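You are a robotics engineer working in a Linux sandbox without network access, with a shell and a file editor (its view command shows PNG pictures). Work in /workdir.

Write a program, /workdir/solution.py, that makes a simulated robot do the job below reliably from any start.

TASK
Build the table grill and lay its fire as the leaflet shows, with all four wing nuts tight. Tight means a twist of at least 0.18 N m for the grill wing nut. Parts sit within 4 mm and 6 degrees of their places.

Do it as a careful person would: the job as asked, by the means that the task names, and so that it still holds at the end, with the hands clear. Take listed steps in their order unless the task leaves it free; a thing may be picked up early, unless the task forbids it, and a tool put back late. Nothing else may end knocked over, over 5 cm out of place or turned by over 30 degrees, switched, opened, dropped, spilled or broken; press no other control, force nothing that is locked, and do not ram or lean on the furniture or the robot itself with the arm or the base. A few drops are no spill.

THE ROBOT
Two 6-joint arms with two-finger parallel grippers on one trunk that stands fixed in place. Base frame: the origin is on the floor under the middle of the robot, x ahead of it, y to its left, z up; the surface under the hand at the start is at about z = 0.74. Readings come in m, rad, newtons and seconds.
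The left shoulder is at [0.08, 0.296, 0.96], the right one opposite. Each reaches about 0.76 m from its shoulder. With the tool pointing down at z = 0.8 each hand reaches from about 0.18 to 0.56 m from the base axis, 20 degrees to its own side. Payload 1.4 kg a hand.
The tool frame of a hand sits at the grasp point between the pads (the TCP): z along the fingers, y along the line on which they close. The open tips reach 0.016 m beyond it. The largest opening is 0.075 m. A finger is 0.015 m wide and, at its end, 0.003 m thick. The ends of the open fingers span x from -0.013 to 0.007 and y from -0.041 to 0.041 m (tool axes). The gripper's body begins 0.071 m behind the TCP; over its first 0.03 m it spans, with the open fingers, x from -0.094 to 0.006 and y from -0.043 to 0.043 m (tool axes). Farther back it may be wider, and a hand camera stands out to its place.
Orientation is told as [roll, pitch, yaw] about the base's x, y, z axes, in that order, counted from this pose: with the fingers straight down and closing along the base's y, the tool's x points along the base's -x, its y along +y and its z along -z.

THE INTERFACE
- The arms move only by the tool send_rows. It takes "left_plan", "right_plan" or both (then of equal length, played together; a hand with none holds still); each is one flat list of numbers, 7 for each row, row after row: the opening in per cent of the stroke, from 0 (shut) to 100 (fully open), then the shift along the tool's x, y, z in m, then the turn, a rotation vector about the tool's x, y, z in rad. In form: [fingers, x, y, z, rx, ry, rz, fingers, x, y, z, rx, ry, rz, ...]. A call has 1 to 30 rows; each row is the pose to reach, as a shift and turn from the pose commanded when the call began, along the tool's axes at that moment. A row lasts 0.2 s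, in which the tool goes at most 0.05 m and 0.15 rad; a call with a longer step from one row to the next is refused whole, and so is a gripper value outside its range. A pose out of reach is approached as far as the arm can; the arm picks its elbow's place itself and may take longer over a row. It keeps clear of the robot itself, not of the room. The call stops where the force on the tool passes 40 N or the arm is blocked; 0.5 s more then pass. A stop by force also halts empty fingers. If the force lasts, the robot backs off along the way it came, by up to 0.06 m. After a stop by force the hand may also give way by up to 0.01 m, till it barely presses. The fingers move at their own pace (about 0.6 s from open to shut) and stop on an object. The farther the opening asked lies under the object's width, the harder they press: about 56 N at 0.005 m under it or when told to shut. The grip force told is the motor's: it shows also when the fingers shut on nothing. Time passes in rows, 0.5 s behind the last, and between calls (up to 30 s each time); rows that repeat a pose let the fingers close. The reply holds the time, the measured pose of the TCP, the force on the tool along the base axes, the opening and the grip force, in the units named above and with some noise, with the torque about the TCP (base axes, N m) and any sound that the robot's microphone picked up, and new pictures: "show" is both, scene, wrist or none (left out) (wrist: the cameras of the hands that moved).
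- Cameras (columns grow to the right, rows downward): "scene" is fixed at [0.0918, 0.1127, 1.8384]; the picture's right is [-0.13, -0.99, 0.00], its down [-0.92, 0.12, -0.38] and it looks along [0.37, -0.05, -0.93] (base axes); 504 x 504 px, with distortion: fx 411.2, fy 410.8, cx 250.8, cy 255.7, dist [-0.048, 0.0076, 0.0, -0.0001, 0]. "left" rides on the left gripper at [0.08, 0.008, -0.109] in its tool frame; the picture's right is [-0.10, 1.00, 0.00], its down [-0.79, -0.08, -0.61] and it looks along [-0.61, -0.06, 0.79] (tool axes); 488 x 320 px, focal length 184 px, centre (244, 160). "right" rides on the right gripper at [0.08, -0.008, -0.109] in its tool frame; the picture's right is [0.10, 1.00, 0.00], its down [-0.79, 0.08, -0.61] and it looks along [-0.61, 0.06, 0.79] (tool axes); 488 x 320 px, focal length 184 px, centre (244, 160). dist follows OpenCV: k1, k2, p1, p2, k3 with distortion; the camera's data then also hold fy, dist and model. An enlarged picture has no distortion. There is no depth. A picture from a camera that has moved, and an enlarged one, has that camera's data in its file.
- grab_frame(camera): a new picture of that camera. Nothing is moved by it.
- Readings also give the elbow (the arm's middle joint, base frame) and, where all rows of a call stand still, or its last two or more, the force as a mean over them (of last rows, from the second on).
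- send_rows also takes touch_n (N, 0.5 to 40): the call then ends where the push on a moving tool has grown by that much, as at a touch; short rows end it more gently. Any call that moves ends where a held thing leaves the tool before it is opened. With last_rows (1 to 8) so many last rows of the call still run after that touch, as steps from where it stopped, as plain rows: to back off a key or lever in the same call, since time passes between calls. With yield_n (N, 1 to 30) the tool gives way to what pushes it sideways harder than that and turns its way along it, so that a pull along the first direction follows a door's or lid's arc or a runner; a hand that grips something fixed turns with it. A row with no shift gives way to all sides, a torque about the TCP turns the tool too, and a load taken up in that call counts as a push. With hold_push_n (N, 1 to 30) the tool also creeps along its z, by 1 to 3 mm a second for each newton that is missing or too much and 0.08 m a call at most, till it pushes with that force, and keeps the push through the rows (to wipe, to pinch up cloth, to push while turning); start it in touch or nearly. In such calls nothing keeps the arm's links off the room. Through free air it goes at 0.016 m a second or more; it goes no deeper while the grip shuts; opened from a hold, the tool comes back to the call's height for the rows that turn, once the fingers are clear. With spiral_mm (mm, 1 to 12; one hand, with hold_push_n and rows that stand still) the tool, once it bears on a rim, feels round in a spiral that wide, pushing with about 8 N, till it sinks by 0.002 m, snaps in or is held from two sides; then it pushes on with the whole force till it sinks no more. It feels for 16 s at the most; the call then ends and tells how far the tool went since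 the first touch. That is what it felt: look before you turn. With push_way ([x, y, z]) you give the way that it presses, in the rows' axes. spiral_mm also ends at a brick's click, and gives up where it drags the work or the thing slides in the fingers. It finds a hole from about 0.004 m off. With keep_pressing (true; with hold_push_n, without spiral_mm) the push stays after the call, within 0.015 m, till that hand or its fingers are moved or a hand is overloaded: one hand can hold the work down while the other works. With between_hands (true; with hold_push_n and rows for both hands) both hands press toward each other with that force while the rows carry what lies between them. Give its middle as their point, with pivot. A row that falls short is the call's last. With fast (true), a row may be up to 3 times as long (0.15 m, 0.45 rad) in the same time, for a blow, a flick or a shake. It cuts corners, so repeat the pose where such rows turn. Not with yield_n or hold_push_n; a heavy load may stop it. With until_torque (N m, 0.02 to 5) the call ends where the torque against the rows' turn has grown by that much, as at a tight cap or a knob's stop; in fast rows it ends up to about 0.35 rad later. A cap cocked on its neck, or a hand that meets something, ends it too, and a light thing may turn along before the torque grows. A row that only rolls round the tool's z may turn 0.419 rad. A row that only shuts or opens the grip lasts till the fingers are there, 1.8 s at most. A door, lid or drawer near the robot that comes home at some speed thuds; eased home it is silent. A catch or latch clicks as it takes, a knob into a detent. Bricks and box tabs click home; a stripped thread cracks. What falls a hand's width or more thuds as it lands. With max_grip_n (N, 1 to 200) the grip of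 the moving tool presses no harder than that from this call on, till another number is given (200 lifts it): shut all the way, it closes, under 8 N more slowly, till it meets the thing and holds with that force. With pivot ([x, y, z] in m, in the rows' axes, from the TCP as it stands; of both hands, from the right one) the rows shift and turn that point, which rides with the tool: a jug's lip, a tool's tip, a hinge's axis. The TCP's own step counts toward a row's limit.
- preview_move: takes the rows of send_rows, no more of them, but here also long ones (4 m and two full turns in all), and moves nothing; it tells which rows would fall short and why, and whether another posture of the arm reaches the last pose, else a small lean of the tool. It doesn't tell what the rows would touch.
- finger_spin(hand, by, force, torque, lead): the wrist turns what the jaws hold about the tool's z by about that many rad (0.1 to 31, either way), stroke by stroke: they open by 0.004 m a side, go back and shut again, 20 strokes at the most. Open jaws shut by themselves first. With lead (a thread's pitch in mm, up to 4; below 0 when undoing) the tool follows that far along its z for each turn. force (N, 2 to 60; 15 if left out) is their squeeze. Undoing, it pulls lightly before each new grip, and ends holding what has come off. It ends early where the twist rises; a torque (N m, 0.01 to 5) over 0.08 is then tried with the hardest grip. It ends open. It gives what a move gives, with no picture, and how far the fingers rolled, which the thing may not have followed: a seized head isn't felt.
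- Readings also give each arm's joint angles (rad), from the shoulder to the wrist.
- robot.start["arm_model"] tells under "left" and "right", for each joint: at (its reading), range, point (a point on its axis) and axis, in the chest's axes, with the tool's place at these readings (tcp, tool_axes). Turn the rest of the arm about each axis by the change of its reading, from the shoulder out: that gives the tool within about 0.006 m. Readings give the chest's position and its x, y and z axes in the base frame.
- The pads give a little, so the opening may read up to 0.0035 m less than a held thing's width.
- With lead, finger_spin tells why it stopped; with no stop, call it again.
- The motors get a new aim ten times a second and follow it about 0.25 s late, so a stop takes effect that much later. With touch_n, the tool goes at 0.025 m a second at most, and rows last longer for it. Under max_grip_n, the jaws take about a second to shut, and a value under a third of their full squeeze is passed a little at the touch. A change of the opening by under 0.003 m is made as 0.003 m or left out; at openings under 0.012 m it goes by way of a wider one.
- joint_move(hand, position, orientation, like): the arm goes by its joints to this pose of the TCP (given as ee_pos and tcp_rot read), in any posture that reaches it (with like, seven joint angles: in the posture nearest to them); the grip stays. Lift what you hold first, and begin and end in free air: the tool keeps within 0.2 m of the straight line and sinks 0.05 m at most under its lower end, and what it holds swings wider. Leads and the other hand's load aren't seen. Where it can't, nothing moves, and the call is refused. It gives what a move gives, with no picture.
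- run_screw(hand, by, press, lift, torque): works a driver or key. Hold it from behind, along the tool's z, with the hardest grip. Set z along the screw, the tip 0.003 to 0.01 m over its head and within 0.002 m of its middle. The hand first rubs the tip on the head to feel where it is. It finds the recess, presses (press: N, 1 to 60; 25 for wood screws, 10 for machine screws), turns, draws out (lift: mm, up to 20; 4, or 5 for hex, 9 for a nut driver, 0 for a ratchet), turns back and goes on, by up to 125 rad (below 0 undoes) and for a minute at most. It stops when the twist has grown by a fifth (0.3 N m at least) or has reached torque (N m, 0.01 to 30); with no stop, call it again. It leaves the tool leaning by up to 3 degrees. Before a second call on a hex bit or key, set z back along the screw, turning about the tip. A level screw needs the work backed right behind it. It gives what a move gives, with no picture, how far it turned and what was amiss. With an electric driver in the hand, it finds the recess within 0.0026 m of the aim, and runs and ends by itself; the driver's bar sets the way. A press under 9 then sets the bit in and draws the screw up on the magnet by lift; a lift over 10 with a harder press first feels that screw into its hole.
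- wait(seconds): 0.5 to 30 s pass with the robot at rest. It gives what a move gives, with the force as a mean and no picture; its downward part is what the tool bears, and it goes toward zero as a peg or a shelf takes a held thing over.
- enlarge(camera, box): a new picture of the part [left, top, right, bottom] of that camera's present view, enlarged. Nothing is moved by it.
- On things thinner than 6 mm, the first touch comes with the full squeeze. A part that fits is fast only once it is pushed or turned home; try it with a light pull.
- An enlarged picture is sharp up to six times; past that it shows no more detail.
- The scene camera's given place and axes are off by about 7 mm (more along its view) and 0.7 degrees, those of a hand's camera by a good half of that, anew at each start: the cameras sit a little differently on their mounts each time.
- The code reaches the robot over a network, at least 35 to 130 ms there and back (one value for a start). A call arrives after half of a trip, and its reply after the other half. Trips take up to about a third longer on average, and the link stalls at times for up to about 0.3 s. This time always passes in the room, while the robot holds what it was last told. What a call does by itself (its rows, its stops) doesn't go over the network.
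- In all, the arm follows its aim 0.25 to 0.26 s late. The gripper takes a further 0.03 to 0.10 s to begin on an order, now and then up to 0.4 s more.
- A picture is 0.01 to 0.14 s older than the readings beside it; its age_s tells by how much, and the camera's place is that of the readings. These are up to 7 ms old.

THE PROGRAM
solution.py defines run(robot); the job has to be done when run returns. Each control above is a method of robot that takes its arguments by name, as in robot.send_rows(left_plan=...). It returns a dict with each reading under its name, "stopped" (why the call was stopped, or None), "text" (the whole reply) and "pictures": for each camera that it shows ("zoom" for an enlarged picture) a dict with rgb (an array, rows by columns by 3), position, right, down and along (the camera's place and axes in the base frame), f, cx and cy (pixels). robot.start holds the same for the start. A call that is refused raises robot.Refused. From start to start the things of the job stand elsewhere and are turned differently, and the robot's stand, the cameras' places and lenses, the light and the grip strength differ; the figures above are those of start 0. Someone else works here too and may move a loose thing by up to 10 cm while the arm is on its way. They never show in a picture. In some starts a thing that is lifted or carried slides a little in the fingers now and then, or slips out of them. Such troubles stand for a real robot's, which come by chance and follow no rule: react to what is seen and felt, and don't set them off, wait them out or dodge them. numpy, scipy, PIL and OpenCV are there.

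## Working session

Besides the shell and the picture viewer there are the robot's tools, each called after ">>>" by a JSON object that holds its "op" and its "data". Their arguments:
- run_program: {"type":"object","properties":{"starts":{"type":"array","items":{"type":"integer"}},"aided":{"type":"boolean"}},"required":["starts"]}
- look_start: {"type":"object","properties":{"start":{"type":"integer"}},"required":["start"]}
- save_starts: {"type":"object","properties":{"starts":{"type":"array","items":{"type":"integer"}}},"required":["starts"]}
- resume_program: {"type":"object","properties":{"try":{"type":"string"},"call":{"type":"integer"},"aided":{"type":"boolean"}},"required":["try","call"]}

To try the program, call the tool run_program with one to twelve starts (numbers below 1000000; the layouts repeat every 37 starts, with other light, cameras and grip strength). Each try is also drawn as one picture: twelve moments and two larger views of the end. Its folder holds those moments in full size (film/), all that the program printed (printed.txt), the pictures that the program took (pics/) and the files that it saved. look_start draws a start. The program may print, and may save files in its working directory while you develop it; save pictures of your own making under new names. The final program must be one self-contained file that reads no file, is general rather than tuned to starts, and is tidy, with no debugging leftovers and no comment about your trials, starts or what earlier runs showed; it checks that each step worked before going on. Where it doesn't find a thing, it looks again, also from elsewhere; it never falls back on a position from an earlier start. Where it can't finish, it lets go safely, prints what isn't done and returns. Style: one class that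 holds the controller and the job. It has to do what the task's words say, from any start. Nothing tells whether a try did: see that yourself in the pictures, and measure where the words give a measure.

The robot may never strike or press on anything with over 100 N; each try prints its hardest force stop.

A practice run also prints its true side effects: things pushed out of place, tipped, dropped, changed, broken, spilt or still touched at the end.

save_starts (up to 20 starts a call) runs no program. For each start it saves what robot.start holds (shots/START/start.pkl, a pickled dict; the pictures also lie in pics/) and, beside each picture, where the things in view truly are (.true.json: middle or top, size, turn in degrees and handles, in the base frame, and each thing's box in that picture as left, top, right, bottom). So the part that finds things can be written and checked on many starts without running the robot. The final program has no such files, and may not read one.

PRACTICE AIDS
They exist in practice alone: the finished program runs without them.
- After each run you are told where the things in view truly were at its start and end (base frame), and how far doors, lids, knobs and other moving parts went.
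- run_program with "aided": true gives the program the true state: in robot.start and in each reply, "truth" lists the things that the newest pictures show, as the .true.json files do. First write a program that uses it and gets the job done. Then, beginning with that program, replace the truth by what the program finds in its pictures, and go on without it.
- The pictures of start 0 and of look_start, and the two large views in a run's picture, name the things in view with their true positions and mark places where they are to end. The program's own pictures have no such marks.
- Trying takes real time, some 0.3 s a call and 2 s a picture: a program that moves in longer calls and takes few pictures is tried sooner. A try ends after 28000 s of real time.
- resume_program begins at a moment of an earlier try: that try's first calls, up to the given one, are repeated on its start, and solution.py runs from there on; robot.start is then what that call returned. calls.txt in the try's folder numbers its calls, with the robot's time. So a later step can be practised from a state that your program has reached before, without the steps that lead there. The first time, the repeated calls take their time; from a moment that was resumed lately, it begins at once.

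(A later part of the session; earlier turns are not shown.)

```bash
cd /workdir; cat src/1_geometry.py src/2_parts.py
```

```text
"""Builds the table grill and lays its fire.

Every part has a small solid model. The cameras find the parts by fitting the models' edges, and one Kalman
filter holds the parts' poses together with the errors of the arms and the cameras. Each part is then taken
with a grip that is free of collisions at both ends, steered over its seat by sight, set in and checked.
"""
from functools import cache
from itertools import islice, product
from types import SimpleNamespace as Bag

import cv2
import numpy as np
from scipy.linalg import block_diag
from scipy.spatial import ConvexHull
from scipy.spatial.transform import Rotation

MM = 0.001
PI = np.pi
TABLE = 0.74
UP = np.array([0.0, 0.0, 1.0])


# ---------------------------------------------------------------- poses

def pose(position=(0, 0, 0), turn=(0, 0, 0)):
    """A 4x4 pose from a position and a rotation vector or matrix."""
    T = np.eye(4)
    turn = np.asarray(turn, float)
    T[:3, :3] = turn if turn.ndim == 2 else cv2.Rodrigues(turn)[0]
    T[:3, 3] = position
    return T


def flat(x, y, z, yaw=0.0):
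    return pose((x, y, z), (0, 0, yaw))


def inv(T):
    return pose(-T[:3, :3].T @ T[:3, 3], T[:3, :3].T)


def apply(T, points):
    return np.asarray(points, float) @ T[:3, :3].T + T[:3, 3]


def rotvec(T):
    return Rotation.from_matrix(T[:3, :3]).as_rotvec()


def step(v):
    """The pose of a shift and turn given as six numbers."""
    return pose(v[:3], v[3:])


def unstep(T):
    return np.r_[T[:3, 3], rotvec(T)]


def carry(T):
    """The 6x6 matrix that turns a small step of a frame at T into the same step of the outer frame."""
    R = T[:3, :3]
    return np.block([[R, np.cross(T[:3, 3], R.T).T], [np.zeros((3, 3)), R]])


def raised(T, height):
    return flat(0, 0, height) @ T


def yaw_of(T):
    return float(np.arctan2(T[1, 0], T[0, 0]))


def wrap(angle, period=2 * PI):
    return (angle + period / 2) % period - period / 2


def norm(v):
    return np.linalg.norm(v, axis=-1)


def spread_of(shift, turn):
    """Six standard deviations from shifts in mm and turns in mrad, each one number or three."""
    return np.r_[np.broadcast_to(shift, 3), np.broadcast_to(turn, 3)] * MM


# ---------------------------------------------------------------- solids

def prism(outline, low, high, axis=2):
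    """Corners (mm) of a convex outline drawn out along an axis."""
    outline = np.asarray(outline, float)
    return np.vstack([np.insert(outline, axis, end, axis=1) for end in (low, high)])


def block(x, y, z):
    """Corners of a box; a single number stands for the span from minus to plus that."""
    x, y, z = [(-s, s) if np.isscalar(s) else s for s in (x, y, z)]
    return prism([(a, b) for a in x for b in y], *z)


def ring(radius, centre=(0, 0), sides=16):
    angles = np.arange(sides) * 2 * PI / sides
    return np.c_[np.cos(angles), np.sin(angles)] * radius + centre


def mirrored(solids, *axes):
    for axis in axes:
        solids = solids + [s * np.where(np.arange(3) == axis, -1, 1) for s in solids]
    return solids


def walls(half_x, half_y, thick, z, centre=(0, 0)):
    """Four walls round a rectangle with these inner half sizes."""
    sides = mirrored([block((half_x, half_x + thick), half_y + thick, z)], 0)
    sides += mirrored([block(half_x, (half_y, half_y + thick), z)], 1)
    return [s + (*centre, 0) for s in sides]


def depth_in(planes, points):
    """How deep each point lies in a union of convex solids (negative outside)."""
    return -(np.tensordot(points, planes[..., :3], (1, 2)) + planes[..., 3]).max(2).min(1)


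def shape(solids, holes=(), spacing=1.5):
    """Half-spaces, points along the real edges and inner points of a union of convex solids.

    A hole is (x, y, z, radius): a circle drawn on a face that looks up.
    """
    faces, edges = [], []
    for corners in solids:
        hull = ConvexHull(corners * MM)
        faces.append(np.unique(hull.equations.round(7), axis=0))
        for i, neighbours in enumerate(hull.neighbors):
            for k, j in enumerate(neighbours):
                first, second = hull.equations[i, :3], hull.equations[j, :3]
                if i < j and first @ second < 0.9999:
                    edges.append((*hull.points[np.delete(hull.simplices[i], k)], first, second))
    most = max(len(f) for f in faces)
    planes = np.array([f[np.arange(most) % len(f)] for f in faces])
    solid_edges = len(edges)
    for x, y, z, radius in holes:
        rim = np.insert(ring(radius, (x, y)), 2, z, axis=1) * MM
        for a, b in zip(rim, np.roll(rim, 1, 0)):
            inward = np.array([x, y, z]) * MM - (a + b) / 2
            edges.append((a, b, UP, inward / norm(inward)))
    start, end, first, second = np.array(edges).transpose(1, 0, 2)
    length = norm(end - start)
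    count = np.maximum(1, (length / (spacing * MM)).round()).astype(int)
    edge = np.repeat(np.arange(len(edges)), count)
    along = np.concatenate([(np.arange(n) + 0.5) / n for n in count])
    points = start[edge] + along[:, None] * (end - start)[edge]
    tangent, first, second = ((end - start) / length[:, None])[edge], first[edge], second[edge]
    # Where solids adjoin, an edge that has matter on half or all of its round is a seam.
    side = np.cross(tangent, first)
    filled = sum(depth_in(planes, points + 0.0002 * (np.cos(a) * first + np.sin(a) * side)) > 0
                 for a in (np.arange(8) + 0.5) * PI / 4)
    soft = (first * second).sum(1) > 0.8
    alone = depth_in(planes, points + 0.0002 * (first + second)) < 0
    keep = (edge >= solid_edges) | (alone & (soft | (filled != 4)))
    corners = np.vstack(solids) * MM
    low, high = corners.min(0), corners.max(0)
    inner = np.random.default_rng(0).uniform(low, high, (3000, 3))
    inner = inner[depth_in(planes, inner) > 0]
    cloud = points[np.unique((points / 0.003).round(), axis=0, return_index=True)[1]]
    return Bag(planes=planes, points=points[keep], tangent=tangent[keep], first=first[keep], second=second[keep],
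               soft=soft[keep], span=(length / count)[edge][keep], low=low, high=high, cloud=cloud,
               solids=[s * MM for s in solids], box=block(*zip(low, high)), inner=inner[:40])


def clearance(body, points, far=0.03):
    """How far the nearest of the points (in the body's frame) lies outside the body, at most far."""
    near = points[((points > body.low - far) & (points < body.high + far)).all(1)]
    return min(far, -depth_in(body.planes, near).max()) if len(near) else far


def hidden(body, eye, points, margin=-0.00015):
    """Which points the body, grown by the margin, hides from the eye (all in its frame)."""
    rays = (points - eye).astype(np.float32)
    result = np.zeros(len(points), bool)
    with np.errstate(divide="ignore", invalid="ignore"):
        ends = np.sort([(body.low - 0.004 - eye) / rays, (body.high + 0.004 - eye) / rays], axis=0)
        near = np.flatnonzero(ends[0].max(1) < np.minimum(ends[1].min(1), 1))
        if not len(near):
            return result
        rate = np.tensordot(body.planes[..., :3].astype(np.float32), rays[near], (2, 1))
        meet = (margin - body.planes[..., 3] - body.planes[..., :3] @ eye)[..., None].astype(np.float32) / rate
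    enter = np.where(rate < 0, meet, 0).max(1)
    leave = np.where(rate >= 0, meet, 1).min(1)
    result[near] = (enter < np.minimum(leave, 1)).any(0)
    return result
# ---------------------------------------------------------------- the parts (mm, origin at the middle of the foot)

CORNERS = [(100, 55), (100, -55), (-100, 55), (-100, -55)]
PLATE = ([block(120, 75, (2, 6))] + walls(76.8, 41.8, 2.4, (6, 10.2))
         + mirrored(walls(8.6, 8.6, 2.7, (6, 24), CORNERS[0]), 0, 1))
PAN_RIMS = [[(70 + r, 0), *ring(r, (70, 35), 12)[:4], (0, 35 + r)] for r in (5, 3.5)]
PAN = [block(73.5, 38.5, (0, 2))] + mirrored(
    [prism([rim[k + i] for rim in PAN_RIMS for i in (0, 1)], 0, 16) for k in range(5)], 0, 1)
LEG = [block(8, 8, (0, 62)), np.r_[prism(ring(3), 62, 89), prism(ring(2), 89, 90)]]
STUD_TIP = (0, 0, 0.088)
POCKETS = mirrored([block((31.5, 34.5), (50, 54), (20, 45)), block((55.5, 58.5), (50, 54), (20, 45)),
                    block((31.5, 58.5), (54, 57), (20, 45))], 0)
BOWL = (walls(82, 47, 3, (0, 45)) + mirrored([block(82, (39, 47), (0, 3))], 1)
        + mirrored([block((85, 115), 68, (42, 45))], 0) + POCKETS)
HANDLE = [block(11, 70, (0, 14))]
NUT = [prism(ring(8), 0, 10)] + mirrored([prism([(5, 1), (8, 1), (17, 8), (17, 18), (9, 18), (5, 10)], -2, 2, 1)], 0)
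GRATE = (mirrored([block((76, 80), 45.5, (0, 5))], 0) + mirrored([block(76, (41.5, 45.5), (0, 5))], 1)
         + [block(76, (y - 3.4, y + 3.4), (0, 5)) for y in range(-33, 34, 11)]
         + mirrored([block((x - 1.25, x + 1.25), (12, 28.4), (5, 15)) for x in (17.2, 34.8, 69.5)], 0, 1))
LOG = [prism(ring(16, (0, 13.86), 6), -25, 25, 1)]
LIGHTER = [np.r_[prism(ring(9, sides=24), 2.4, 27.6), prism(ring(8, sides=24), 0, 30)]]
RACK = ([prism(ring(1.5, (k * 9.8, 6.3), 12), -49.5, 49.5, 1) for k in range(-8, 9)]
        + mirrored([block(80, (42.4, 45.6), (0, 4.6))], 1)
        + mirrored([prism(ring(2.5, (68.4, 34.3), 12), -19, 19, 1)], 0)
        + mirrored([prism(ring(2.5, (68.4, 22), 12), 6.3, 31.3)], 0, 1))
SHIELD = ([prism([(s * x, z) for s in (1, -1) for x, z in ((70, 20), (70, 62), (55, 78))], -1.5, 1.5, 1)]
          + mirrored([block((35, 55), 1.5, (0, 20))], 0))
LEG_STAND = [block(88, 17.5, (0, 24))]
SHIELD_STAND = [block(65, 17.5, (0, 24))]
LEAFLET = [prism([(15 * k + x, 25.6 * k + z) for k in (strip, strip + 1) for x, z in ((0, 2), (3, 0))], -209, 209, 1)
           for strip in range(10)]
TRUNK = [block((60, 166), 430, (z, z + 12)) for z in range(800, 872, 12)]

# Colours as log(R/G), log(G/B), log(G), less those of the table top: the mean, then the scatter.
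STEEL = (-0.16, -0.23, 0.35), (0.06, 0.1, 0.7)
IRON = (-0.14, -0.23, -1.0), (0.08, 0.12, 0.6)
PAPER = (-0.14, -0.14, 0.5), (0.1, 0.14, 0.8)
RED = (0.7, -0.08, -0.85), (0.3, 0.18, 0.8)
BEECH = (0.09, 0.15, 0.0), (0.055, 0.085, 0.65)
WOOL = (0.03, 0.27, 0.07), (0.055, 0.11, 0.65)
BRASS = (0.13, 0.6, -0.15), (0.13, 0.28, 0.8)


def kind(solids, colour, period=PI, holes=(), spacing=1.5, bars=None, load=None, **more):
    """A kind of thing; it looks the same when turned by the period about its z. A stand is known by its load.

    Bars is a box that holds a row of like edges, which count less since one is easily taken for the next.
    """
    body = looks = shape(solids, holes, spacing)
    if bars is not None:
        body.span[((body.points > bars.min(0) * MM) & (body.points < bars.max(0) * MM)).all(1)] *= 0.15
    if load:
        loaded = [solid + place for place in load[2] for solid in load[1]]
        looks, inner = shape(solids + loaded), shape(loaded).inner
        looks.inner = inner[inner[:, 2] > body.high[2]]
    handling = {"play": 1.2, "push": 9, "squeeze": 200, "lean": 0, "presses": [], **more}
    return Bag(body=body, looks=looks, colour=np.array(colour), period=period, load=load, **handling)


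# Seats are places on the foot plate. Lead is how far over its seat a part first meets what guides it, play how
# well it is lined up there, and push how much deeper it is then aimed. Presses are points to draw it along by.
# A grip is the point between the pads, the angle of the line they close on, the width there and a cost.
KINDS = {
    "trunk": kind(TRUNK, IRON, spacing=8),
    "plate": kind(PLATE, STEEL),
    "leaflet": kind(LEAFLET, PAPER, 2 * PI, spacing=4),
    "leg stand": kind(LEG_STAND, IRON, load=("leg", LEG, [(x, 0, 4) for x in (-66, -22, 22, 66)])),
    "shield stand": kind(SHIELD_STAND, IRON, load=("shield", SHIELD, [(0, 0, 4)])),
    "pan": kind(PAN, STEEL, seats=[(0, 0, 6)], lead=4.2, presses=[(x, 0, 2) for x in (0, 30, -30)],
                grips=[(x, y, 12, PI / 2, 1.5, abs(x) / 60) for x in (0, 30, -30, 55, -55) for y in (39.25, -39.25)]
                + [(x, 0, 12, 0, 1.5, 1) for x in (74.25, -74.25)]),
    "leg": kind(LEG, IRON, PI / 2, seats=[(*corner, 6) for corner in CORNERS], lead=18, play=0.6,
                presses=[(0, 0, 40)],
                grips=[(0, 0, z, angle, 16, abs(z - 44) / 40) for angle in (0, PI / 2) for z in (44, 53)]),
    "bowl": kind(BOWL, RED, 2 * PI, [(*corner, 45, 4) for corner in CORNERS], seats=[(0, 0, 26)], lead=28, push=20,
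                 lean=3, presses=[(x, y, 45) for x in (95, -95) for y in (0, 35, -35)],
                 grips=[(x, y, 28, PI / 2, 3, abs(x) / 30) for x in (0, 18, -18, 40, -40, 65, -65)
                        for y in (48.5, -48.5)]),
    "handle": kind(HANDLE, BEECH, PI, [(0, y, 14, 3.8) for y in (55, -55)], seats=[(100, 0, 71), (-100, 0, 71)],
                   lead=25, play=0.9, presses=[(0, y, 14) for y in (0, 30, -30)],
                   grips=[(0, y, 9, 0, 22, abs(y) / 40) for y in (0, 22, -22)]),
    "nut": kind(NUT, BRASS, PI, [(0, 0, 10, 3.3)], 1.0, seats=[(*corner, 85) for corner in CORNERS], lead=11, play=0.6,
                presses=[(0, 0, 10)], grips=[(0, 0, 8, PI / 2, 16, 0), (0, 0, 12, 0, 34, 0.8)]),
    "grate": kind(GRATE, IRON, bars=block(75, 43, (-1, 5.1)), seats=[(0, 0, 29)], lead=42, play=0.9, push=6,
                  presses=[(x, y, 5) for x in (0, 52, -52) for y in (0, 36, -36)],
                  grips=[(x, y, 12.3, 0, 37, abs(x) / 25) for x in (0, 52.15, -52.15) for y in (18, -18)]),
    "log": kind(LOG, IRON, seats=[(x, 0, 34) for x in (0, 52, -52)], lead=10, squeeze=25,
                presses=[(0, y, 27.7) for y in (0, 12, -12)], grips=[(0, 0, 15, PI / 2, 50, 0), (0, 0, 13, 0, 32, 2)]),
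    "lighter": kind(LIGHTER, WOOL, PI / 12, spacing=1.0, seats=[(26, 0, 34), (-26, 0, 34)], lead=20, squeeze=20,
                    presses=[(0, 0, 30)], grips=[(0, 0, 24, angle, 18, 0) for angle in np.arange(12) * PI / 12]),
    "rack": kind(RACK, STEEL, seats=[(0, 0, 66.2)], lead=5, presses=[(x, 0, 7.8) for x in (0, 29.4, -29.4)],
                 grips=[(x, y, 18, *way) for x in (68.4, -68.4)
                        for y, *way in ((0, PI / 2, 49, 0), (22, 0, 5, 0.5), (-22, 0, 5, 0.5))]),
    "shield": kind(SHIELD, IRON, seats=[(0, 52, 51)], lead=20, play=0.6, lean=4,
                   grips=[(x, 0, 62, PI / 2, 3, abs(x) / 40) for x in (0, 25, -25, 48, -48)]),
}
ORDER = ["pan", "leg", "bowl", "handle", "nut", "grate", "log", "lighter", "rack", "shield"]
THREAD = 0.006  # how far over its seat a nut meets the thread, whose pitch is 1 mm
TURNS = 38  # rad from there till it is tight
NUT_GRIP = (0, 0, 0.0105)
TIGHT = 0.38  # N m as read, with the wrist's friction


def turns_of(name, place):
    """A pose in all the turns about its z that come to the same for a kind of part; a nut may have any."""
    return [place @ flat(0, 0, 0, turn) for turn in np.arange(0, 6.2, PI / 12 if name == "nut" else KINDS[name].period)]


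@cache
def rests_of(name):
    """The different poses in which a kind of part can lie on the table, the upright one first."""
    body = KINDS[name].body
    centre = body.cloud.mean(0)
    hull = ConvexHull(np.vstack(body.solids))
    ways = np.random.default_rng(0).normal(size=(2000, 3))
    depths = -(hull.equations[:, :3] @ centre + hull.equations[:, 3])
    shares = np.bincount((ways @ hull.equations[:, :3].T / depths).argmax(1), minlength=len(depths)) / len(ways)
    found = {}
    for face, depth, share in zip(hull.equations, depths, shares):
        found.setdefault(round(depth / 0.001), [0, face, depth])[0] += share
    rests = [] if name == "shield" else [np.eye(4)]
    for share, face, depth in sorted(found.values(), key=lambda rest: -rest[0])[:3]:
        if share > 0.12 and abs(depth - centre[2]) > 0.001:
            rests.append(pose(UP * depth, Rotation.align_vectors([-UP], [face[:3]])[0].as_matrix()) @ pose(-centre))
    return rests
```

```bash
cd /workdir; cat src/4_arm.py; cat src/5_job.py
```

```text
# ---------------------------------------------------------------- arm and hand

# Joint angles count from the posture with the upper arm upright and the fingers down.
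AXES = np.eye(3)[[2, 1, 1, 1, 0, 2]]
LINKS = np.array([(20, 0, 41), (0, 0, 264), (245, 0, 60), (0, 0, -74), (0, 0, 0), (-44, 0, -166.3)]) * MM
LIMITS = np.array([(-2.58, -1.53, -1.05, -3.1, -1.53, -2.06), (2.58, 2.06, 1.48, -0.035, 1.53, 2.06)])
DOWN = pose(turn=(0, PI, 0))
FRICTION = np.array([5, 14, 10, 9, 11, 7.5]) * MM  # rad by which a moving joint trails its aim
LANDING = 0.0025  # rad by which that varies
# What the joint readings miss (rad): offset, sag for each N m, a slowly changing rest, and rattle.
JOINT_ERRORS = np.array([[30] * 6, [5, 5, 5, 20, 20, 20], [4.5] * 6, [0.8] * 6]) * MM
STROKE = 0.075
HOVER = 0.045
LEAN = 0.09
PRESS = 0.028  # how far under a part's top the fingers are aimed to draw it along
PAD = np.array([1.2, 0, 11]) * MM  # the point between the pads that grips, in the tool's frame
JAWS = PAD + np.array([(0, 20, 0), (0, -20, 0), (0, 0, -20)]) * MM

# Sections of a finger: z, back and front x, inner and outer distance from the pad's face.
SECTIONS = [[(x, y, z) for x in (back, 7) for y in (inner, outer)] for z, back, inner, outer in (
    (16, -4, 0, 2.8), (-10.8, -25.7, 0, 7.7), (-45, -56.6, 3, 21), (-71, -94, 3, 28))]
FINGER = [np.array(a + b, float) for a, b in zip(SECTIONS, SECTIONS[1:])]
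FINGER_ENDS = prism([(x, y) for x in (-4, 7) for y in (-2.8, 2.8)], 16, 16) * MM
FINGERS = [shape([solid * (1, side, 1) for solid in FINGER], spacing=3) for side in (1, -1)]
PALM = shape([block((-94, 8), 44, (-135, -71)), block((-85, -3), 40, (-210, -135)),
              block((8, 104), 24, (-135, -94))], spacing=20)
HOUSING = shape([block((-94, 8), 44, (-135, -71))], spacing=20)
LIMB = shape([block((-50, 310), 42, 50)], spacing=50)


def finger_tip(side):
    """The end of a finger, of which only the outline is looked for."""
    body = shape([solid * (1, side, 1) for solid in FINGER[:2]], spacing=1)
    height = body.points[:, 2]
    keep = (height > -0.036) & ((abs(body.tangent[:, 2]) > 0.3) | (height > 0.0155))
    for field in ("points", "tangent", "first", "second", "soft", "span"):
        setattr(body, field, getattr(body, field)[keep])
    body.soft[:] = True
    return body


FINGER_TIPS = [finger_tip(1), finger_tip(-1)]


def finger_places(width):
    return [flat(0, side * width / 2, 0) for side in (1, -1)]


def chain(q):
    """The tool's pose and the joints' points and axes, from the arm's foot."""
    T, points, axes = np.eye(4), [], []
    for angle, axis, link in zip(q, AXES, LINKS):
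        points.append(T[:3, 3])
        axes.append(T[:3, :3] @ axis)
        T = T @ pose(turn=axis * angle) @ pose(link)
    return T @ DOWN, np.array(points), np.array(axes)


def joints_for(T):
    """Joint angles for one or many tool poses given from the arm's foot; not numbers where out of reach."""
    R = T[..., :3, :3] @ DOWN[:3, :3]
    x, y, z = np.moveaxis(T[..., :3, 3] - R @ LINKS[5], -1, 0)
    swing = np.arctan2(y, x)
    cos, sin = np.cos(swing)[..., None], np.sin(swing)[..., None]
    ahead, aside = cos * R[..., 0, :] + sin * R[..., 1, :], cos * R[..., 1, :] - sin * R[..., 0, :]
    pitch = np.arctan2(ahead[..., 2], R[..., 2, 2])
    out = np.hypot(x, y) - LINKS[0, 0] - LINKS[3, 2] * np.sin(pitch)
    up = z - LINKS[0, 2] - LINKS[3, 2] * np.cos(pitch)
    upper, fore = norm(LINKS[1:3])
    with np.errstate(invalid="ignore"):
        bend = np.arccos((out ** 2 + up ** 2 - upper ** 2 - fore ** 2) / (2 * upper * fore))
    shoulder = np.arctan2(out, up) - np.arctan2(fore * np.sin(bend), upper + fore * np.cos(bend))
    elbow = bend - np.arctan2(LINKS[2, 0], LINKS[2, 2])
    return np.stack([swing, shoulder, elbow, pitch - shoulder - elbow, -np.arcsin(aside[..., 2].clip(-1, 1)),
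                     np.arctan2(aside[..., 0], aside[..., 1])], -1)


def leeway(q):
    """How far one or many postures are from the nearest joint limit."""
    return np.nan_to_num(np.minimum(q - LIMITS[0], LIMITS[1] - q).min(-1), nan=-1)


def error_weights(q):
    """How much each of the joint errors counts in a posture; sag goes by the torque of the arm's weight."""
    tool, points, axes = chain(q)
    masses = [(1.2, points[1:3].mean(0)), (1.0, points[2:4].mean(0)), (0.4, points[4]), (0.35, points[5]),
              (0.7, apply(tool, (-0.03, 0, -0.09)))]
    weights = np.ones((4, 6))
    for j in range(6):
        moment = sum(mass * (centre - points[j]) for mass, centre in masses[max(j - 1, 0):])
        weights[1, j] = 9.8 * np.cross(UP, moment) @ axes[j]
    return weights


def tool_pose(position, yaw=0.0, tilt=0.0):
    """A tool pointing down, turned by the yaw, with the fingers tilted away from its camera's side."""
    return flat(*position, yaw) @ pose(turn=(0, -tilt, 0)) @ DOWN


@cache
def grips_of(name):
    """All tool poses that take and that then hold a kind of part (in its frame), with the widths and the costs.

    A thin part may be taken with the tool leaning across it, since the pads square it up.
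    """
    this, grips = KINDS[name], []
    for *point, angle, width, cost in this.grips:
        for side, tilt in product((PI / 2, -PI / 2), np.radians(np.arange(-60, 61, 7.5))):
            hold = tool_pose(np.array(point) * MM, angle + side, tilt)
            for lean in LEAN * np.arange(-this.lean, this.lean + 1):
                grips.append((hold @ pose(turn=(lean, 0, 0)) @ pose(-PAD), hold @ pose(-PAD), width * MM,
                              cost + 8 * abs(lean)))
    return [np.array(column) for column in zip(*grips)]


def pressing(point, way, lean, roll):
    """The tool's pose with the shut fingers' ends on a point, leaning so that they point a way over the table."""
    turn = pose(turn=lean * np.array([np.sin(way), -np.cos(way), 0])) @ tool_pose((0, 0, 0), way + roll)
    ends = apply(turn, FINGER_ENDS)
    return pose(point - ends[ends[:, 2] < ends[:, 2].min() + 0.0005].mean(0)) @ turn


def between(start, end, shares):
    """Poses on the straight way from one pose to another."""
    turn = rotvec(inv(start) @ end)
    return np.array([pose(start[:3, 3] + share * (end - start)[:3, 3], (start @ pose(turn=share * turn))[:3, :3])
                     for share in shares])


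def row_lengths(postures, shift, turn):
    """How many rows of this shift and turn each step of a path takes."""
    tools = [chain(q)[0] for q in postures]
    steps = np.array([unstep(inv(a) @ b) for a, b in zip(tools, tools[1:])])
    return np.maximum(norm(steps[:, :3]) / shift, norm(steps[:, 3:]) / turn)


def resampled(postures, lengths, marks):
    """The postures at these marks along a path whose steps have the given lengths."""
    return np.array([np.interp(marks, np.r_[0, np.cumsum(lengths)], joint) for joint in np.transpose(postures)]).T


def fine(postures, size=0.08):
    """The same path in steps of at most this many rad."""
    lengths = abs(np.diff(postures, axis=0)).max(1) / size + 1e-9
    marks = np.r_[0, np.cumsum(lengths)]
    return resampled(postures, lengths, np.union1d(marks, np.arange(0, marks[-1])))


def paced(postures, speed):
    """A posture for each row along a path, with a soft start and a soft end."""
    postures = fine(postures)
    lengths = row_lengths(postures, 0.04 * speed, 0.125 * speed) + 1e-9
    count = int(lengths.sum() + 2.5) if lengths.sum() > 0.33 else 1
    rows = np.arange(count)
    shares = np.cumsum(np.minimum(1, np.minimum((rows + 1) / 2, (count - rows) / 3)))
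    return resampled(postures, lengths, shares / shares[-1] * lengths.sum())


def hand_clearance(tool, width, cloud, load=None, far=0.02):
    """How far the hand, with its load (body, pose in the tool), stays from the cloud and the table."""
    points = apply(inv(tool), cloud)
    points = points[norm(points) < 0.25]
    folded = np.c_[points[:, 0], abs(points[:, 1]) - width / 2, points[:, 2]]
    corners = [*(np.vstack(FINGERS[i].solids) + (0, side * width / 2, 0) for i, side in enumerate((1, -1))),
               *PALM.solids]
    room = min(clearance(FINGERS[0], folded, far), clearance(PALM, points, far + 0.004) - 0.004)
    if load:
        room = min(room, clearance(load[0], apply(inv(load[1]), points), far))
        corners.append(apply(load[1], load[0].box))
    return min(room, apply(tool, np.vstack(corners))[:, 2].min() - TABLE)
# ---------------------------------------------------------------- the controller and the job

class GrillBuilder:
    """Keeps the estimate of robot and parts, moves the arms and carries out the leaflet's steps.

    A frame has a parent (none for the room), a place in it, and a slice of the filter's covariance.
    """

    def __init__(self, robot):
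        self.robot = robot
        self.frames, self.things, self.cov = [], [], np.zeros((0, 0))
        self.plate, self.reply = None, robot.start
        self.sites, self.clues, self.phantoms, self.tried = [], [], [], []
        self.scene = self.add_frame("scene", None, told_pose(robot.start["pictures"]["scene"]), spread_of(7, 12))
        self.arms = [self.add_arm(name, side) for name, side in (("left", 1), ("right", -1))]
        self.add_thing("trunk", None, np.eye(4), spread_of(0.1, 0.1))

    # ------------------------------------------------------------ the estimate

    def add_frame(self, name, parent, place, spread, **more):
        first = len(self.cov)
        self.cov = block_diag(self.cov, np.diag(np.square(spread)))
        self.frames.append(Bag(at=slice(first, len(self.cov)), name=name, parent=parent, place=place, **more))
        return self.frames[-1]

    def add_thing(self, name, parent, place, spread):
        self.things.append(self.add_frame(f"{name} {len(self.frames)}", parent, place, spread, kind=name,
                                          body=KINDS[name].body, seat=None, turned=0.0, tight=False))
        return self.things[-1]

    def add_arm(self, name, side):
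        start = self.robot.start
        foot = pose(np.add(start["chest position"], start["arm_model"][name]["point"][0]))
        told = self.told_tool(start, name)
        mount = inv(told) @ told_pose(start["pictures"][name])
        q = joints_for(inv(foot) @ told)
        base = self.add_frame(f"{name} base", None, foot, spread_of(3, 10))
        joints = self.add_frame(f"{name} joints", base, None, JOINT_ERRORS.ravel(), q=q, errors=np.zeros((4, 6)))
        tool = self.add_frame(f"{name} tool", joints, np.eye(4), spread_of(5, 35))
        camera = self.add_frame(name, tool, mount, spread_of((3, 3, 6), 6))
        return Bag(name=name, side=side, foot=foot, mount=mount, base=base, joints=joints, tool=tool, camera=camera,
                   aim=None, bias=np.zeros(6), friction=FRICTION, opening=STROKE, width=start[f"{name}_grip_width"],
                   held=None, empty_bias=None, release=STROKE, parked=False)

    @staticmethod
    def told_tool(reply, name):
        return pose(reply[f"{name}_ee_pos"], Rotation.from_euler("xyz", reply[f"{name}_tcp_rot"]).as_matrix()) @ DOWN

    def where(self, frame):
        """A frame's pose in the room."""
        if frame is None:
            return np.eye(4)
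        if frame.place is None:
            return self.where(frame.parent) @ chain(frame.q + self.joint_error(frame))[0]
        return self.where(frame.parent) @ frame.place

    @staticmethod
    def joint_error(joints):
        return (joints.errors * error_weights(joints.q)).sum(0)

    def influence(self, frame):
        """How each of the filter's errors moves a frame, as a step of the room."""
        if frame is None:
            return np.zeros((6, len(self.cov)))
        moves = self.influence(frame.parent)
        if frame.place is None:
            _, points, axes = chain(frame.q + self.joint_error(frame))
            turns = carry(self.where(frame.parent)) @ np.c_[np.cross(points, axes), axes].T
            moves[:, frame.at] = np.hstack([turns * weights for weights in error_weights(frame.q)])
        else:
            moves[:, frame.at] = carry(self.where(frame))
        return moves

    def correct(self, change):
        for frame in self.frames:
            if frame.place is None:
                frame.errors = frame.errors + change[frame.at].reshape(4, 6)
            else:
                frame.place = frame.place @ step(change[frame.at])

    def doubt(self, frame, spread, about=np.eye(4)):
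        """Add uncertainty to a frame, given at a pose in its own axes."""
        moves = carry(about) * spread
        self.cov[frame.at, frame.at] += moves @ moves.T

    def put(self, frame, parent, place, spread, about=np.eye(4)):
        """Start the estimate of a frame anew."""
        frame.parent, frame.place = parent, place
        self.cov[frame.at] = self.cov[:, frame.at] = 0
        self.doubt(frame, spread, about)

    def note_posture(self, arm, told):
        """Take a new reading of the tool; the passing joint errors fade with the way that was gone."""
        joints = arm.joints
        q = joints_for(inv(arm.foot) @ told)
        if np.isnan(q).any():
            return
        keep = np.repeat(np.exp(-abs(q - joints.q).sum() / np.array([np.inf, np.inf, 1.0, 0.006])), 6)
        joints.q, joints.errors = q, joints.errors * keep.reshape(4, 6)
        self.cov[joints.at] *= keep[:, None]
        self.cov[:, joints.at] *= keep
        self.cov[joints.at, joints.at] += np.diag(JOINT_ERRORS.ravel() ** 2 * (1 - keep ** 2))

    # ------------------------------------------------------------ seeing

    def picture(self, camera, box, zoom):
        """A view of a box of a camera's picture, pieced together from enlargements."""
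        size = np.array(self.robot.start["pictures"][camera.name]["rgb"].shape[1::-1])
        low, high = np.clip(box, 0, size)
        tile = np.ceil(size / np.clip((size / np.maximum(high - low, 1)).min(), zoom, 5.9))
        spare = np.maximum(tile - (high - low), 0) / 2
        first, last = np.clip([low - spare, high + spare - tile], 0, size - tile)
        counts = np.ceil((last - first - 4).clip(0) / (tile - 6)).astype(int) + 1
        tiles = [self.robot.enlarge(camera=camera.name, box=[int(n) for n in (u, v, u + tile[0], v + tile[1])])
                 ["pictures"]["zoom"] for u in np.linspace(first[0], last[0], counts[0])
                 for v in np.linspace(first[1], last[1], counts[1])]
        view = view_of(tiles)
        view.camera = camera
        for arm in self.arms:
            if camera is arm.camera:
                self.note_posture(arm, view.told @ inv(arm.mount))
        return view

    def picture_of(self, camera, points, margin=0.008, zoom=1.9):
        """A view that holds these points of the room as far as the camera sees them."""
        lens = self.robot.start["pictures"][camera.name]
        seen = apply(inv(self.where(camera)), points)
        pixels = project(Bag(f=lens["f"], centre=np.array([lens["cx"], lens["cy"]])), seen)
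        border = margin * lens["f"] / max(seen[:, 2].mean(), 0.1) + 2
        low, high = pixels.min(0) - border, pixels.max(0) + border
        if camera is not self.scene:
            high[1] = min(high[1], 240)
        return self.picture(camera, (low, high), zoom)

    def screens(self, camera, without=()):
        """What may stand in a camera's way: the things and the hands."""
        back = inv(self.where(camera))
        found = [(thing.body, back @ self.where(thing), 0.0003) for thing in self.things if thing not in without]
        for arm in self.arms:
            tool = back @ self.where(arm.tool)
            if arm.tool not in without:
                found += [(body, tool @ place, 0.001) for body, place in zip(FINGERS, finger_places(arm.width))]
                found.append((HOUSING if camera is arm.camera else PALM, tool, 0.002))
            if camera is self.scene and not arm.parked:
                _, points, axes = chain(arm.joints.q)
                for start, end in zip(points[1:3], points[2:4]):
                    along = (end - start) / norm(end - start)
                    limb = pose(start, np.c_[along, axes[1], np.cross(along, axes[1])])
                    found.append((LIMB, back @ arm.foot @ limb, 0))
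        return found

    def group(self, thing):
        """A thing with all that rides on it."""
        return [thing] + [other for other in self.things if other.parent is thing]

    def fit(self, view, frame, items, screens):
        """Fit items to a view, within what the estimate allows for their frame."""
        eye, T = self.where(view.camera), self.where(frame)
        moves = carry(inv(T)) @ (self.influence(frame) - self.influence(view.camera))
        corners = np.vstack([apply(place, body.box) for body, place in items])
        ray = np.r_[corners.mean(0) - apply(inv(T), eye[:3, 3]), 0, 0, 0]
        size = norm(np.ptp(corners, axis=0))
        # The models are good to a tenth of a millimetre or two, which tells the more on the distance.
        blur = 0.0002 + 0.0003 * norm(ray)
        noise = np.diag(np.r_[[blur] * 3, [blur / size] * 3] ** 2) + np.outer(ray, ray) * (blur / size) ** 2
        spread = np.linalg.cholesky(moves @ self.cov @ moves.T + noise)
        fit = align(view, items, inv(eye) @ T, spread, screens)
        fit.gain = self.cov @ moves.T @ np.linalg.inv(spread).T
        fit.step = spread @ fit.moved
        return fit

    def measure(self, view, frame, items=None, least=SEEN, wide=False):
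        """Update the estimate by a frame's fit in a view. Gives the fit; its score is under least if it failed.

        With wide, a doubtful fit is tried again as if the thing had shifted and the arm erred more than is usual.
        """
        members = [frame] if items else self.group(frame)
        items = items or [(part.body, np.eye(4) if part is frame else part.place) for part in members]
        screens = self.screens(view.camera, members)
        fit = self.fit(view, frame, items, screens)
        if wide and fit.score < 0.7:
            before = self.cov.copy()
            self.unsettle(frame, view.camera)
            second = self.fit(view, frame, items, screens)
            if second.score > max(fit.score + 0.07, least) and len(second.points) > 0.6 * len(fit.points):
                fit = second
            else:
                self.cov = before
        # After a long step the fit is repeated, since the filter is linear only over short ones.
        if fit.score >= least and (norm(fit.step[:3]) > 0.004 or norm(fit.step[3:]) > 0.03):
            self.correct(fit.gain @ fit.moved)
            fit = self.fit(view, frame, items, self.screens(view.camera, members))
        if fit.score >= least:
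            self.correct(fit.gain @ fit.moved)
            self.cov -= fit.gain @ (np.eye(6) - np.linalg.inv(fit.information)) @ fit.gain.T
        return fit

    def unsettle(self, thing, camera):
        """Allow for a thing's having slid in the fingers or on its support, and for an unusual error of the arm."""
        for arm in self.arms:
            if thing is arm.held:
                return self.doubt(thing, spread_of((3, 1, 3), (50, 100, 50)), inv(thing.place) @ pose(PAD))
        spread = spread_of(2, 50) if thing.parent else spread_of((3, 3, 0.2), (2, 2, 40))
        self.doubt(thing, spread, pose(turn=self.where(thing)[:3, :3].T))
        for arm in self.arms:
            if camera is arm.camera:
                slow = arm.joints.at.start + np.arange(12, 18)
                self.cov[slow, slow] += 0.008 ** 2

    def corners(self, *things):
        return np.vstack([apply(self.where(thing), thing.body.box) for thing in things])

    def look(self, camera, thing, margin=0.008):
        """Picture a thing and measure it. Gives the fit."""
        return self.measure(self.picture_of(camera, self.corners(thing), margin), thing, wide=True)

    # ------------------------------------------------------------ moving

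    def call(self, control, **arguments):
        reply = self.reply = getattr(self.robot, control)(**arguments)
        for arm in self.arms:
            self.note_posture(arm, self.told_tool(reply, arm.name))
            arm.width = reply[f"{arm.name}_grip_width"]
        for arm in self.arms:
            if arm.held and (arm.width < 0.0007 or "left the tool" in (reply["stopped"] or "")):
                arm.aim, part = None, arm.held
                self.forget(part)
                raise RuntimeError(f"the {part.kind} slipped out of the fingers")
        return reply

    def posture(self, arm, tool):
        """The joint readings at which the tool truly has this pose, or these poses."""
        q = joints_for(inv(self.where(arm.base)) @ tool @ inv(arm.tool.place))
        return q - self.joint_error(arm.joints)

    def tools_at(self, arm, postures):
        base, error = self.where(arm.base), self.joint_error(arm.joints)
        return np.array([base @ chain(q + error)[0] @ arm.tool.place for q in postures])

    def relax(self, arm):
        """Command the arm to where it stands, which ends any push and makes its aim known."""
        arm.aim = np.clip(arm.joints.q + arm.bias, *LIMITS)
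        T = arm.foot @ chain(arm.aim)[0] @ DOWN
        self.call("joint_move", hand=arm.name, position=T[:3, 3].tolist(),
                  orientation=Rotation.from_matrix(T[:3, :3]).as_euler("xyz").tolist())

    def send(self, arm, aims, **options):
        """Send one row for each of these aims of the joints. Gives the reason if the robot stopped them."""
        if arm.aim is None:
            self.relax(arm)
        scale = 3 if options.get("fast") else 1
        path = [arm.aim]
        for aim, length in zip(aims, row_lengths([arm.aim, *aims], 0.047 * scale, 0.143 * scale)):
            path += list(np.linspace(path[-1], aim, int(length) + 2)[1:])
        for first in range(0, len(path) - 1, 30):
            start = inv(chain(path[first])[0])
            rows = [(100 * arm.opening / STROKE, *unstep(start @ chain(q)[0])) for q in path[first + 1:][:30]]
            reply = self.call("send_rows", **{f"{arm.name}_plan": np.ravel(rows).tolist()}, **options)
            if reply["stopped"] or "out of reach" in reply["text"]:
                arm.aim = None
                return reply["stopped"] or "out of reach"
        arm.aim = path[-1]
        return None

    def drive(self, arm, postures, speed=1.0, learn=0.3, **options):
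        """Follow a path of postures; each moving joint is aimed ahead by what its friction holds it back."""
        if arm.aim is None:
            self.relax(arm)
        arm.parked = False
        start = trail = arm.joints.q
        aims, play = [], 0.0012
        for q in paced([start, *postures], speed):
            trail = np.clip(trail, q - play, q + play)
            aims.append(q + arm.bias + arm.friction * (q - trail) / play)
        stopped = self.send(arm, aims, **options)
        if not stopped:
            miss = np.where(abs(q - start) > 0.01, q - arm.joints.q, 0).clip(-0.05 * learn, 0.05 * learn)
            arm.bias = np.clip(arm.bias + learn * miss, -0.06, 0.06)
            if not arm.held:
                arm.friction = np.clip(arm.friction + 0.1 * miss * (q - trail) / play, 0.4 * FRICTION, 2 * FRICTION)
        return stopped

    def straight(self, arm, tool, start=None):
        """Postures along the straight way of the tool to a pose."""
        start = self.where(arm.tool) if start is None else start
        way = unstep(inv(start) @ tool)
        count = int(max(norm(way[:3]) / 0.01, norm(way[3:]) / 0.08)) + 1
        return self.posture(arm, between(start, tool, np.arange(1, count + 1) / count))

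    def move(self, arm, tool, speed=0.5, **options):
        """Move the tool straight to a pose."""
        postures = self.straight(arm, tool)
        if leeway(postures).min() < -0.01:
            raise RuntimeError(f"the {arm.name} arm cannot reach its aim")
        return self.drive(arm, postures, speed, **options)

    def nudge(self, arm, tool, points, upward):
        """Bring points of the tool's frame to where that pose has them, by as few joints as pays."""
        _, pivots, axes = chain(arm.joints.q + self.joint_error(arm.joints))
        back = inv(self.where(arm.base))
        here = apply(back @ self.where(arm.tool), points)
        weights = np.array([1, 1, upward]) / np.sqrt(len(points))
        miss = ((apply(back @ tool, points) - here) * weights).ravel()
        levers = np.array([(np.cross(axis, here - pivot) * weights).ravel() for pivot, axis in zip(pivots, axes)]).T
        choices = []
        for joints in (np.arange(1, 64)[:, None] >> np.arange(6)) & 1:
            used = levers * joints
            change = np.linalg.solve(used.T @ used + 0.01 ** 2 * np.eye(6), used.T @ miss)
            choices.append((norm(miss - used @ change) ** 2 + ((used * LANDING) ** 2).sum() / 2, change))
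        return self.drive(arm, [arm.joints.q + min(choices, key=lambda choice: choice[0])[1]])

    def settle(self, arm, tool, points, within, upward=1.0, tries=5):
        """Nudge till no point is farther than this from its place. Tells whether that was so from the first."""
        for done in range(tries):
            miss = (apply(tool, points) - apply(self.where(arm.tool), points)) * (1, 1, upward)
            if norm(miss).max() < within:
                return done == 0
            self.nudge(arm, tool, points, upward)
        return False

    def set_fingers(self, arm, opening, **options):
        arm.opening = float(np.clip(opening, 0, STROKE))
        if arm.aim is None:
            self.relax(arm)
        return self.send(arm, [arm.aim], **options)

    def cloud(self, *without):
        """Points on the known things."""
        return np.vstack([apply(self.where(thing), thing.body.cloud) for thing in self.things if thing not in without])

    def hazards(self, arm):
        """Points that a travelling hand keeps clear of; it stays high while a tall thing is not yet found."""
        ceiling = np.mgrid[0.42:0.75:0.01, -0.3:0.5:0.01, 0.835:0.84:0.01].reshape(3, -1).T
        return np.r_[self.cloud(arm.held), ceiling[:0] if self.all("leg stand") and self.all("shield stand") else ceiling]

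    def lifted(self, arm, tool, level):
        """The tool raised to a level, and drawn toward the arm's foot if it cannot get there otherwise."""
        top = raised(tool, max(level - tool[2, 3], 0))
        inward = (arm.foot - tool)[:3, 3] * (1, 1, 0)
        for pull in np.arange(0, 0.16, 0.015):
            for lean in (0, 0.15, 0.3):
                turn = pose(turn=lean * np.cross(UP, inward) / norm(inward))
                near = pose(top[:3, 3] + pull * inward / norm(inward), (turn @ top)[:3, :3])
                if leeway(self.posture(arm, near)) > 0.02:
                    return near
        return tool

    def route(self, arm, goal, room=0.02):
        """The lowest way through free air to a posture."""
        ends = self.tools_at(arm, [arm.joints.q, goal])
        cloud = self.hazards(arm)
        load = arm.held and (arm.held.body, arm.held.place)
        width, routes = max(arm.width, arm.opening), []
        for level in (TABLE, *(ends[:, 2, 3].min() + np.arange(0.02, 0.2, 0.025))):
            tops = [self.lifted(arm, end, level) for end in ends]
            path = [arm.joints.q, *self.straight(arm, tops[0], ends[0]), *self.straight(arm, tops[1], ends[1])[::-1]]
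            path = np.array([*path, goal])
            path = fine(path[leeway(path) > -0.05], 0.05)
            tools = self.tools_at(arm, path)
            rooms = np.array([hand_clearance(tool, width, cloud, load, room) for tool in tools])
            away = [norm((tools - end)[:, :2, 3]) for end in ends]
            needs = np.minimum(min(rooms[0], 0.005) + 0.4 * away[0], min(rooms[-1], 0.005) + 0.4 * away[1])
            routes.append(((rooms - needs.clip(None, room)).min(), path))
            if routes[-1][0] > -0.002:
                break
        spare, path = max(routes, key=lambda route: route[0])
        if spare < -0.8 * room:
            raise RuntimeError(f"the {arm.name} arm has no free way")
        return path[1:]

    def travel(self, arm, tool):
        """Take the tool through free air to a pose, with the other arm out of the way."""
        self.park(*(other for other in self.arms if other is not arm))
        goal = self.posture(arm, tool)
        if leeway(goal) < -0.01:
            raise RuntimeError(f"the {arm.name} arm cannot reach its aim")
        stopped = self.drive(arm, self.route(arm, goal))
        if stopped:
            raise RuntimeError(f"the {arm.name} arm was stopped on its way: {stopped}")

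    def park(self, *arms):
        for arm in arms:
            if not arm.parked:
                aside = joints_for(tool_pose((0.02, 0.28 * arm.side, 0.05), 1.5 * arm.side))
                arm.parked = not self.drive(arm, self.route(arm, aside))
```

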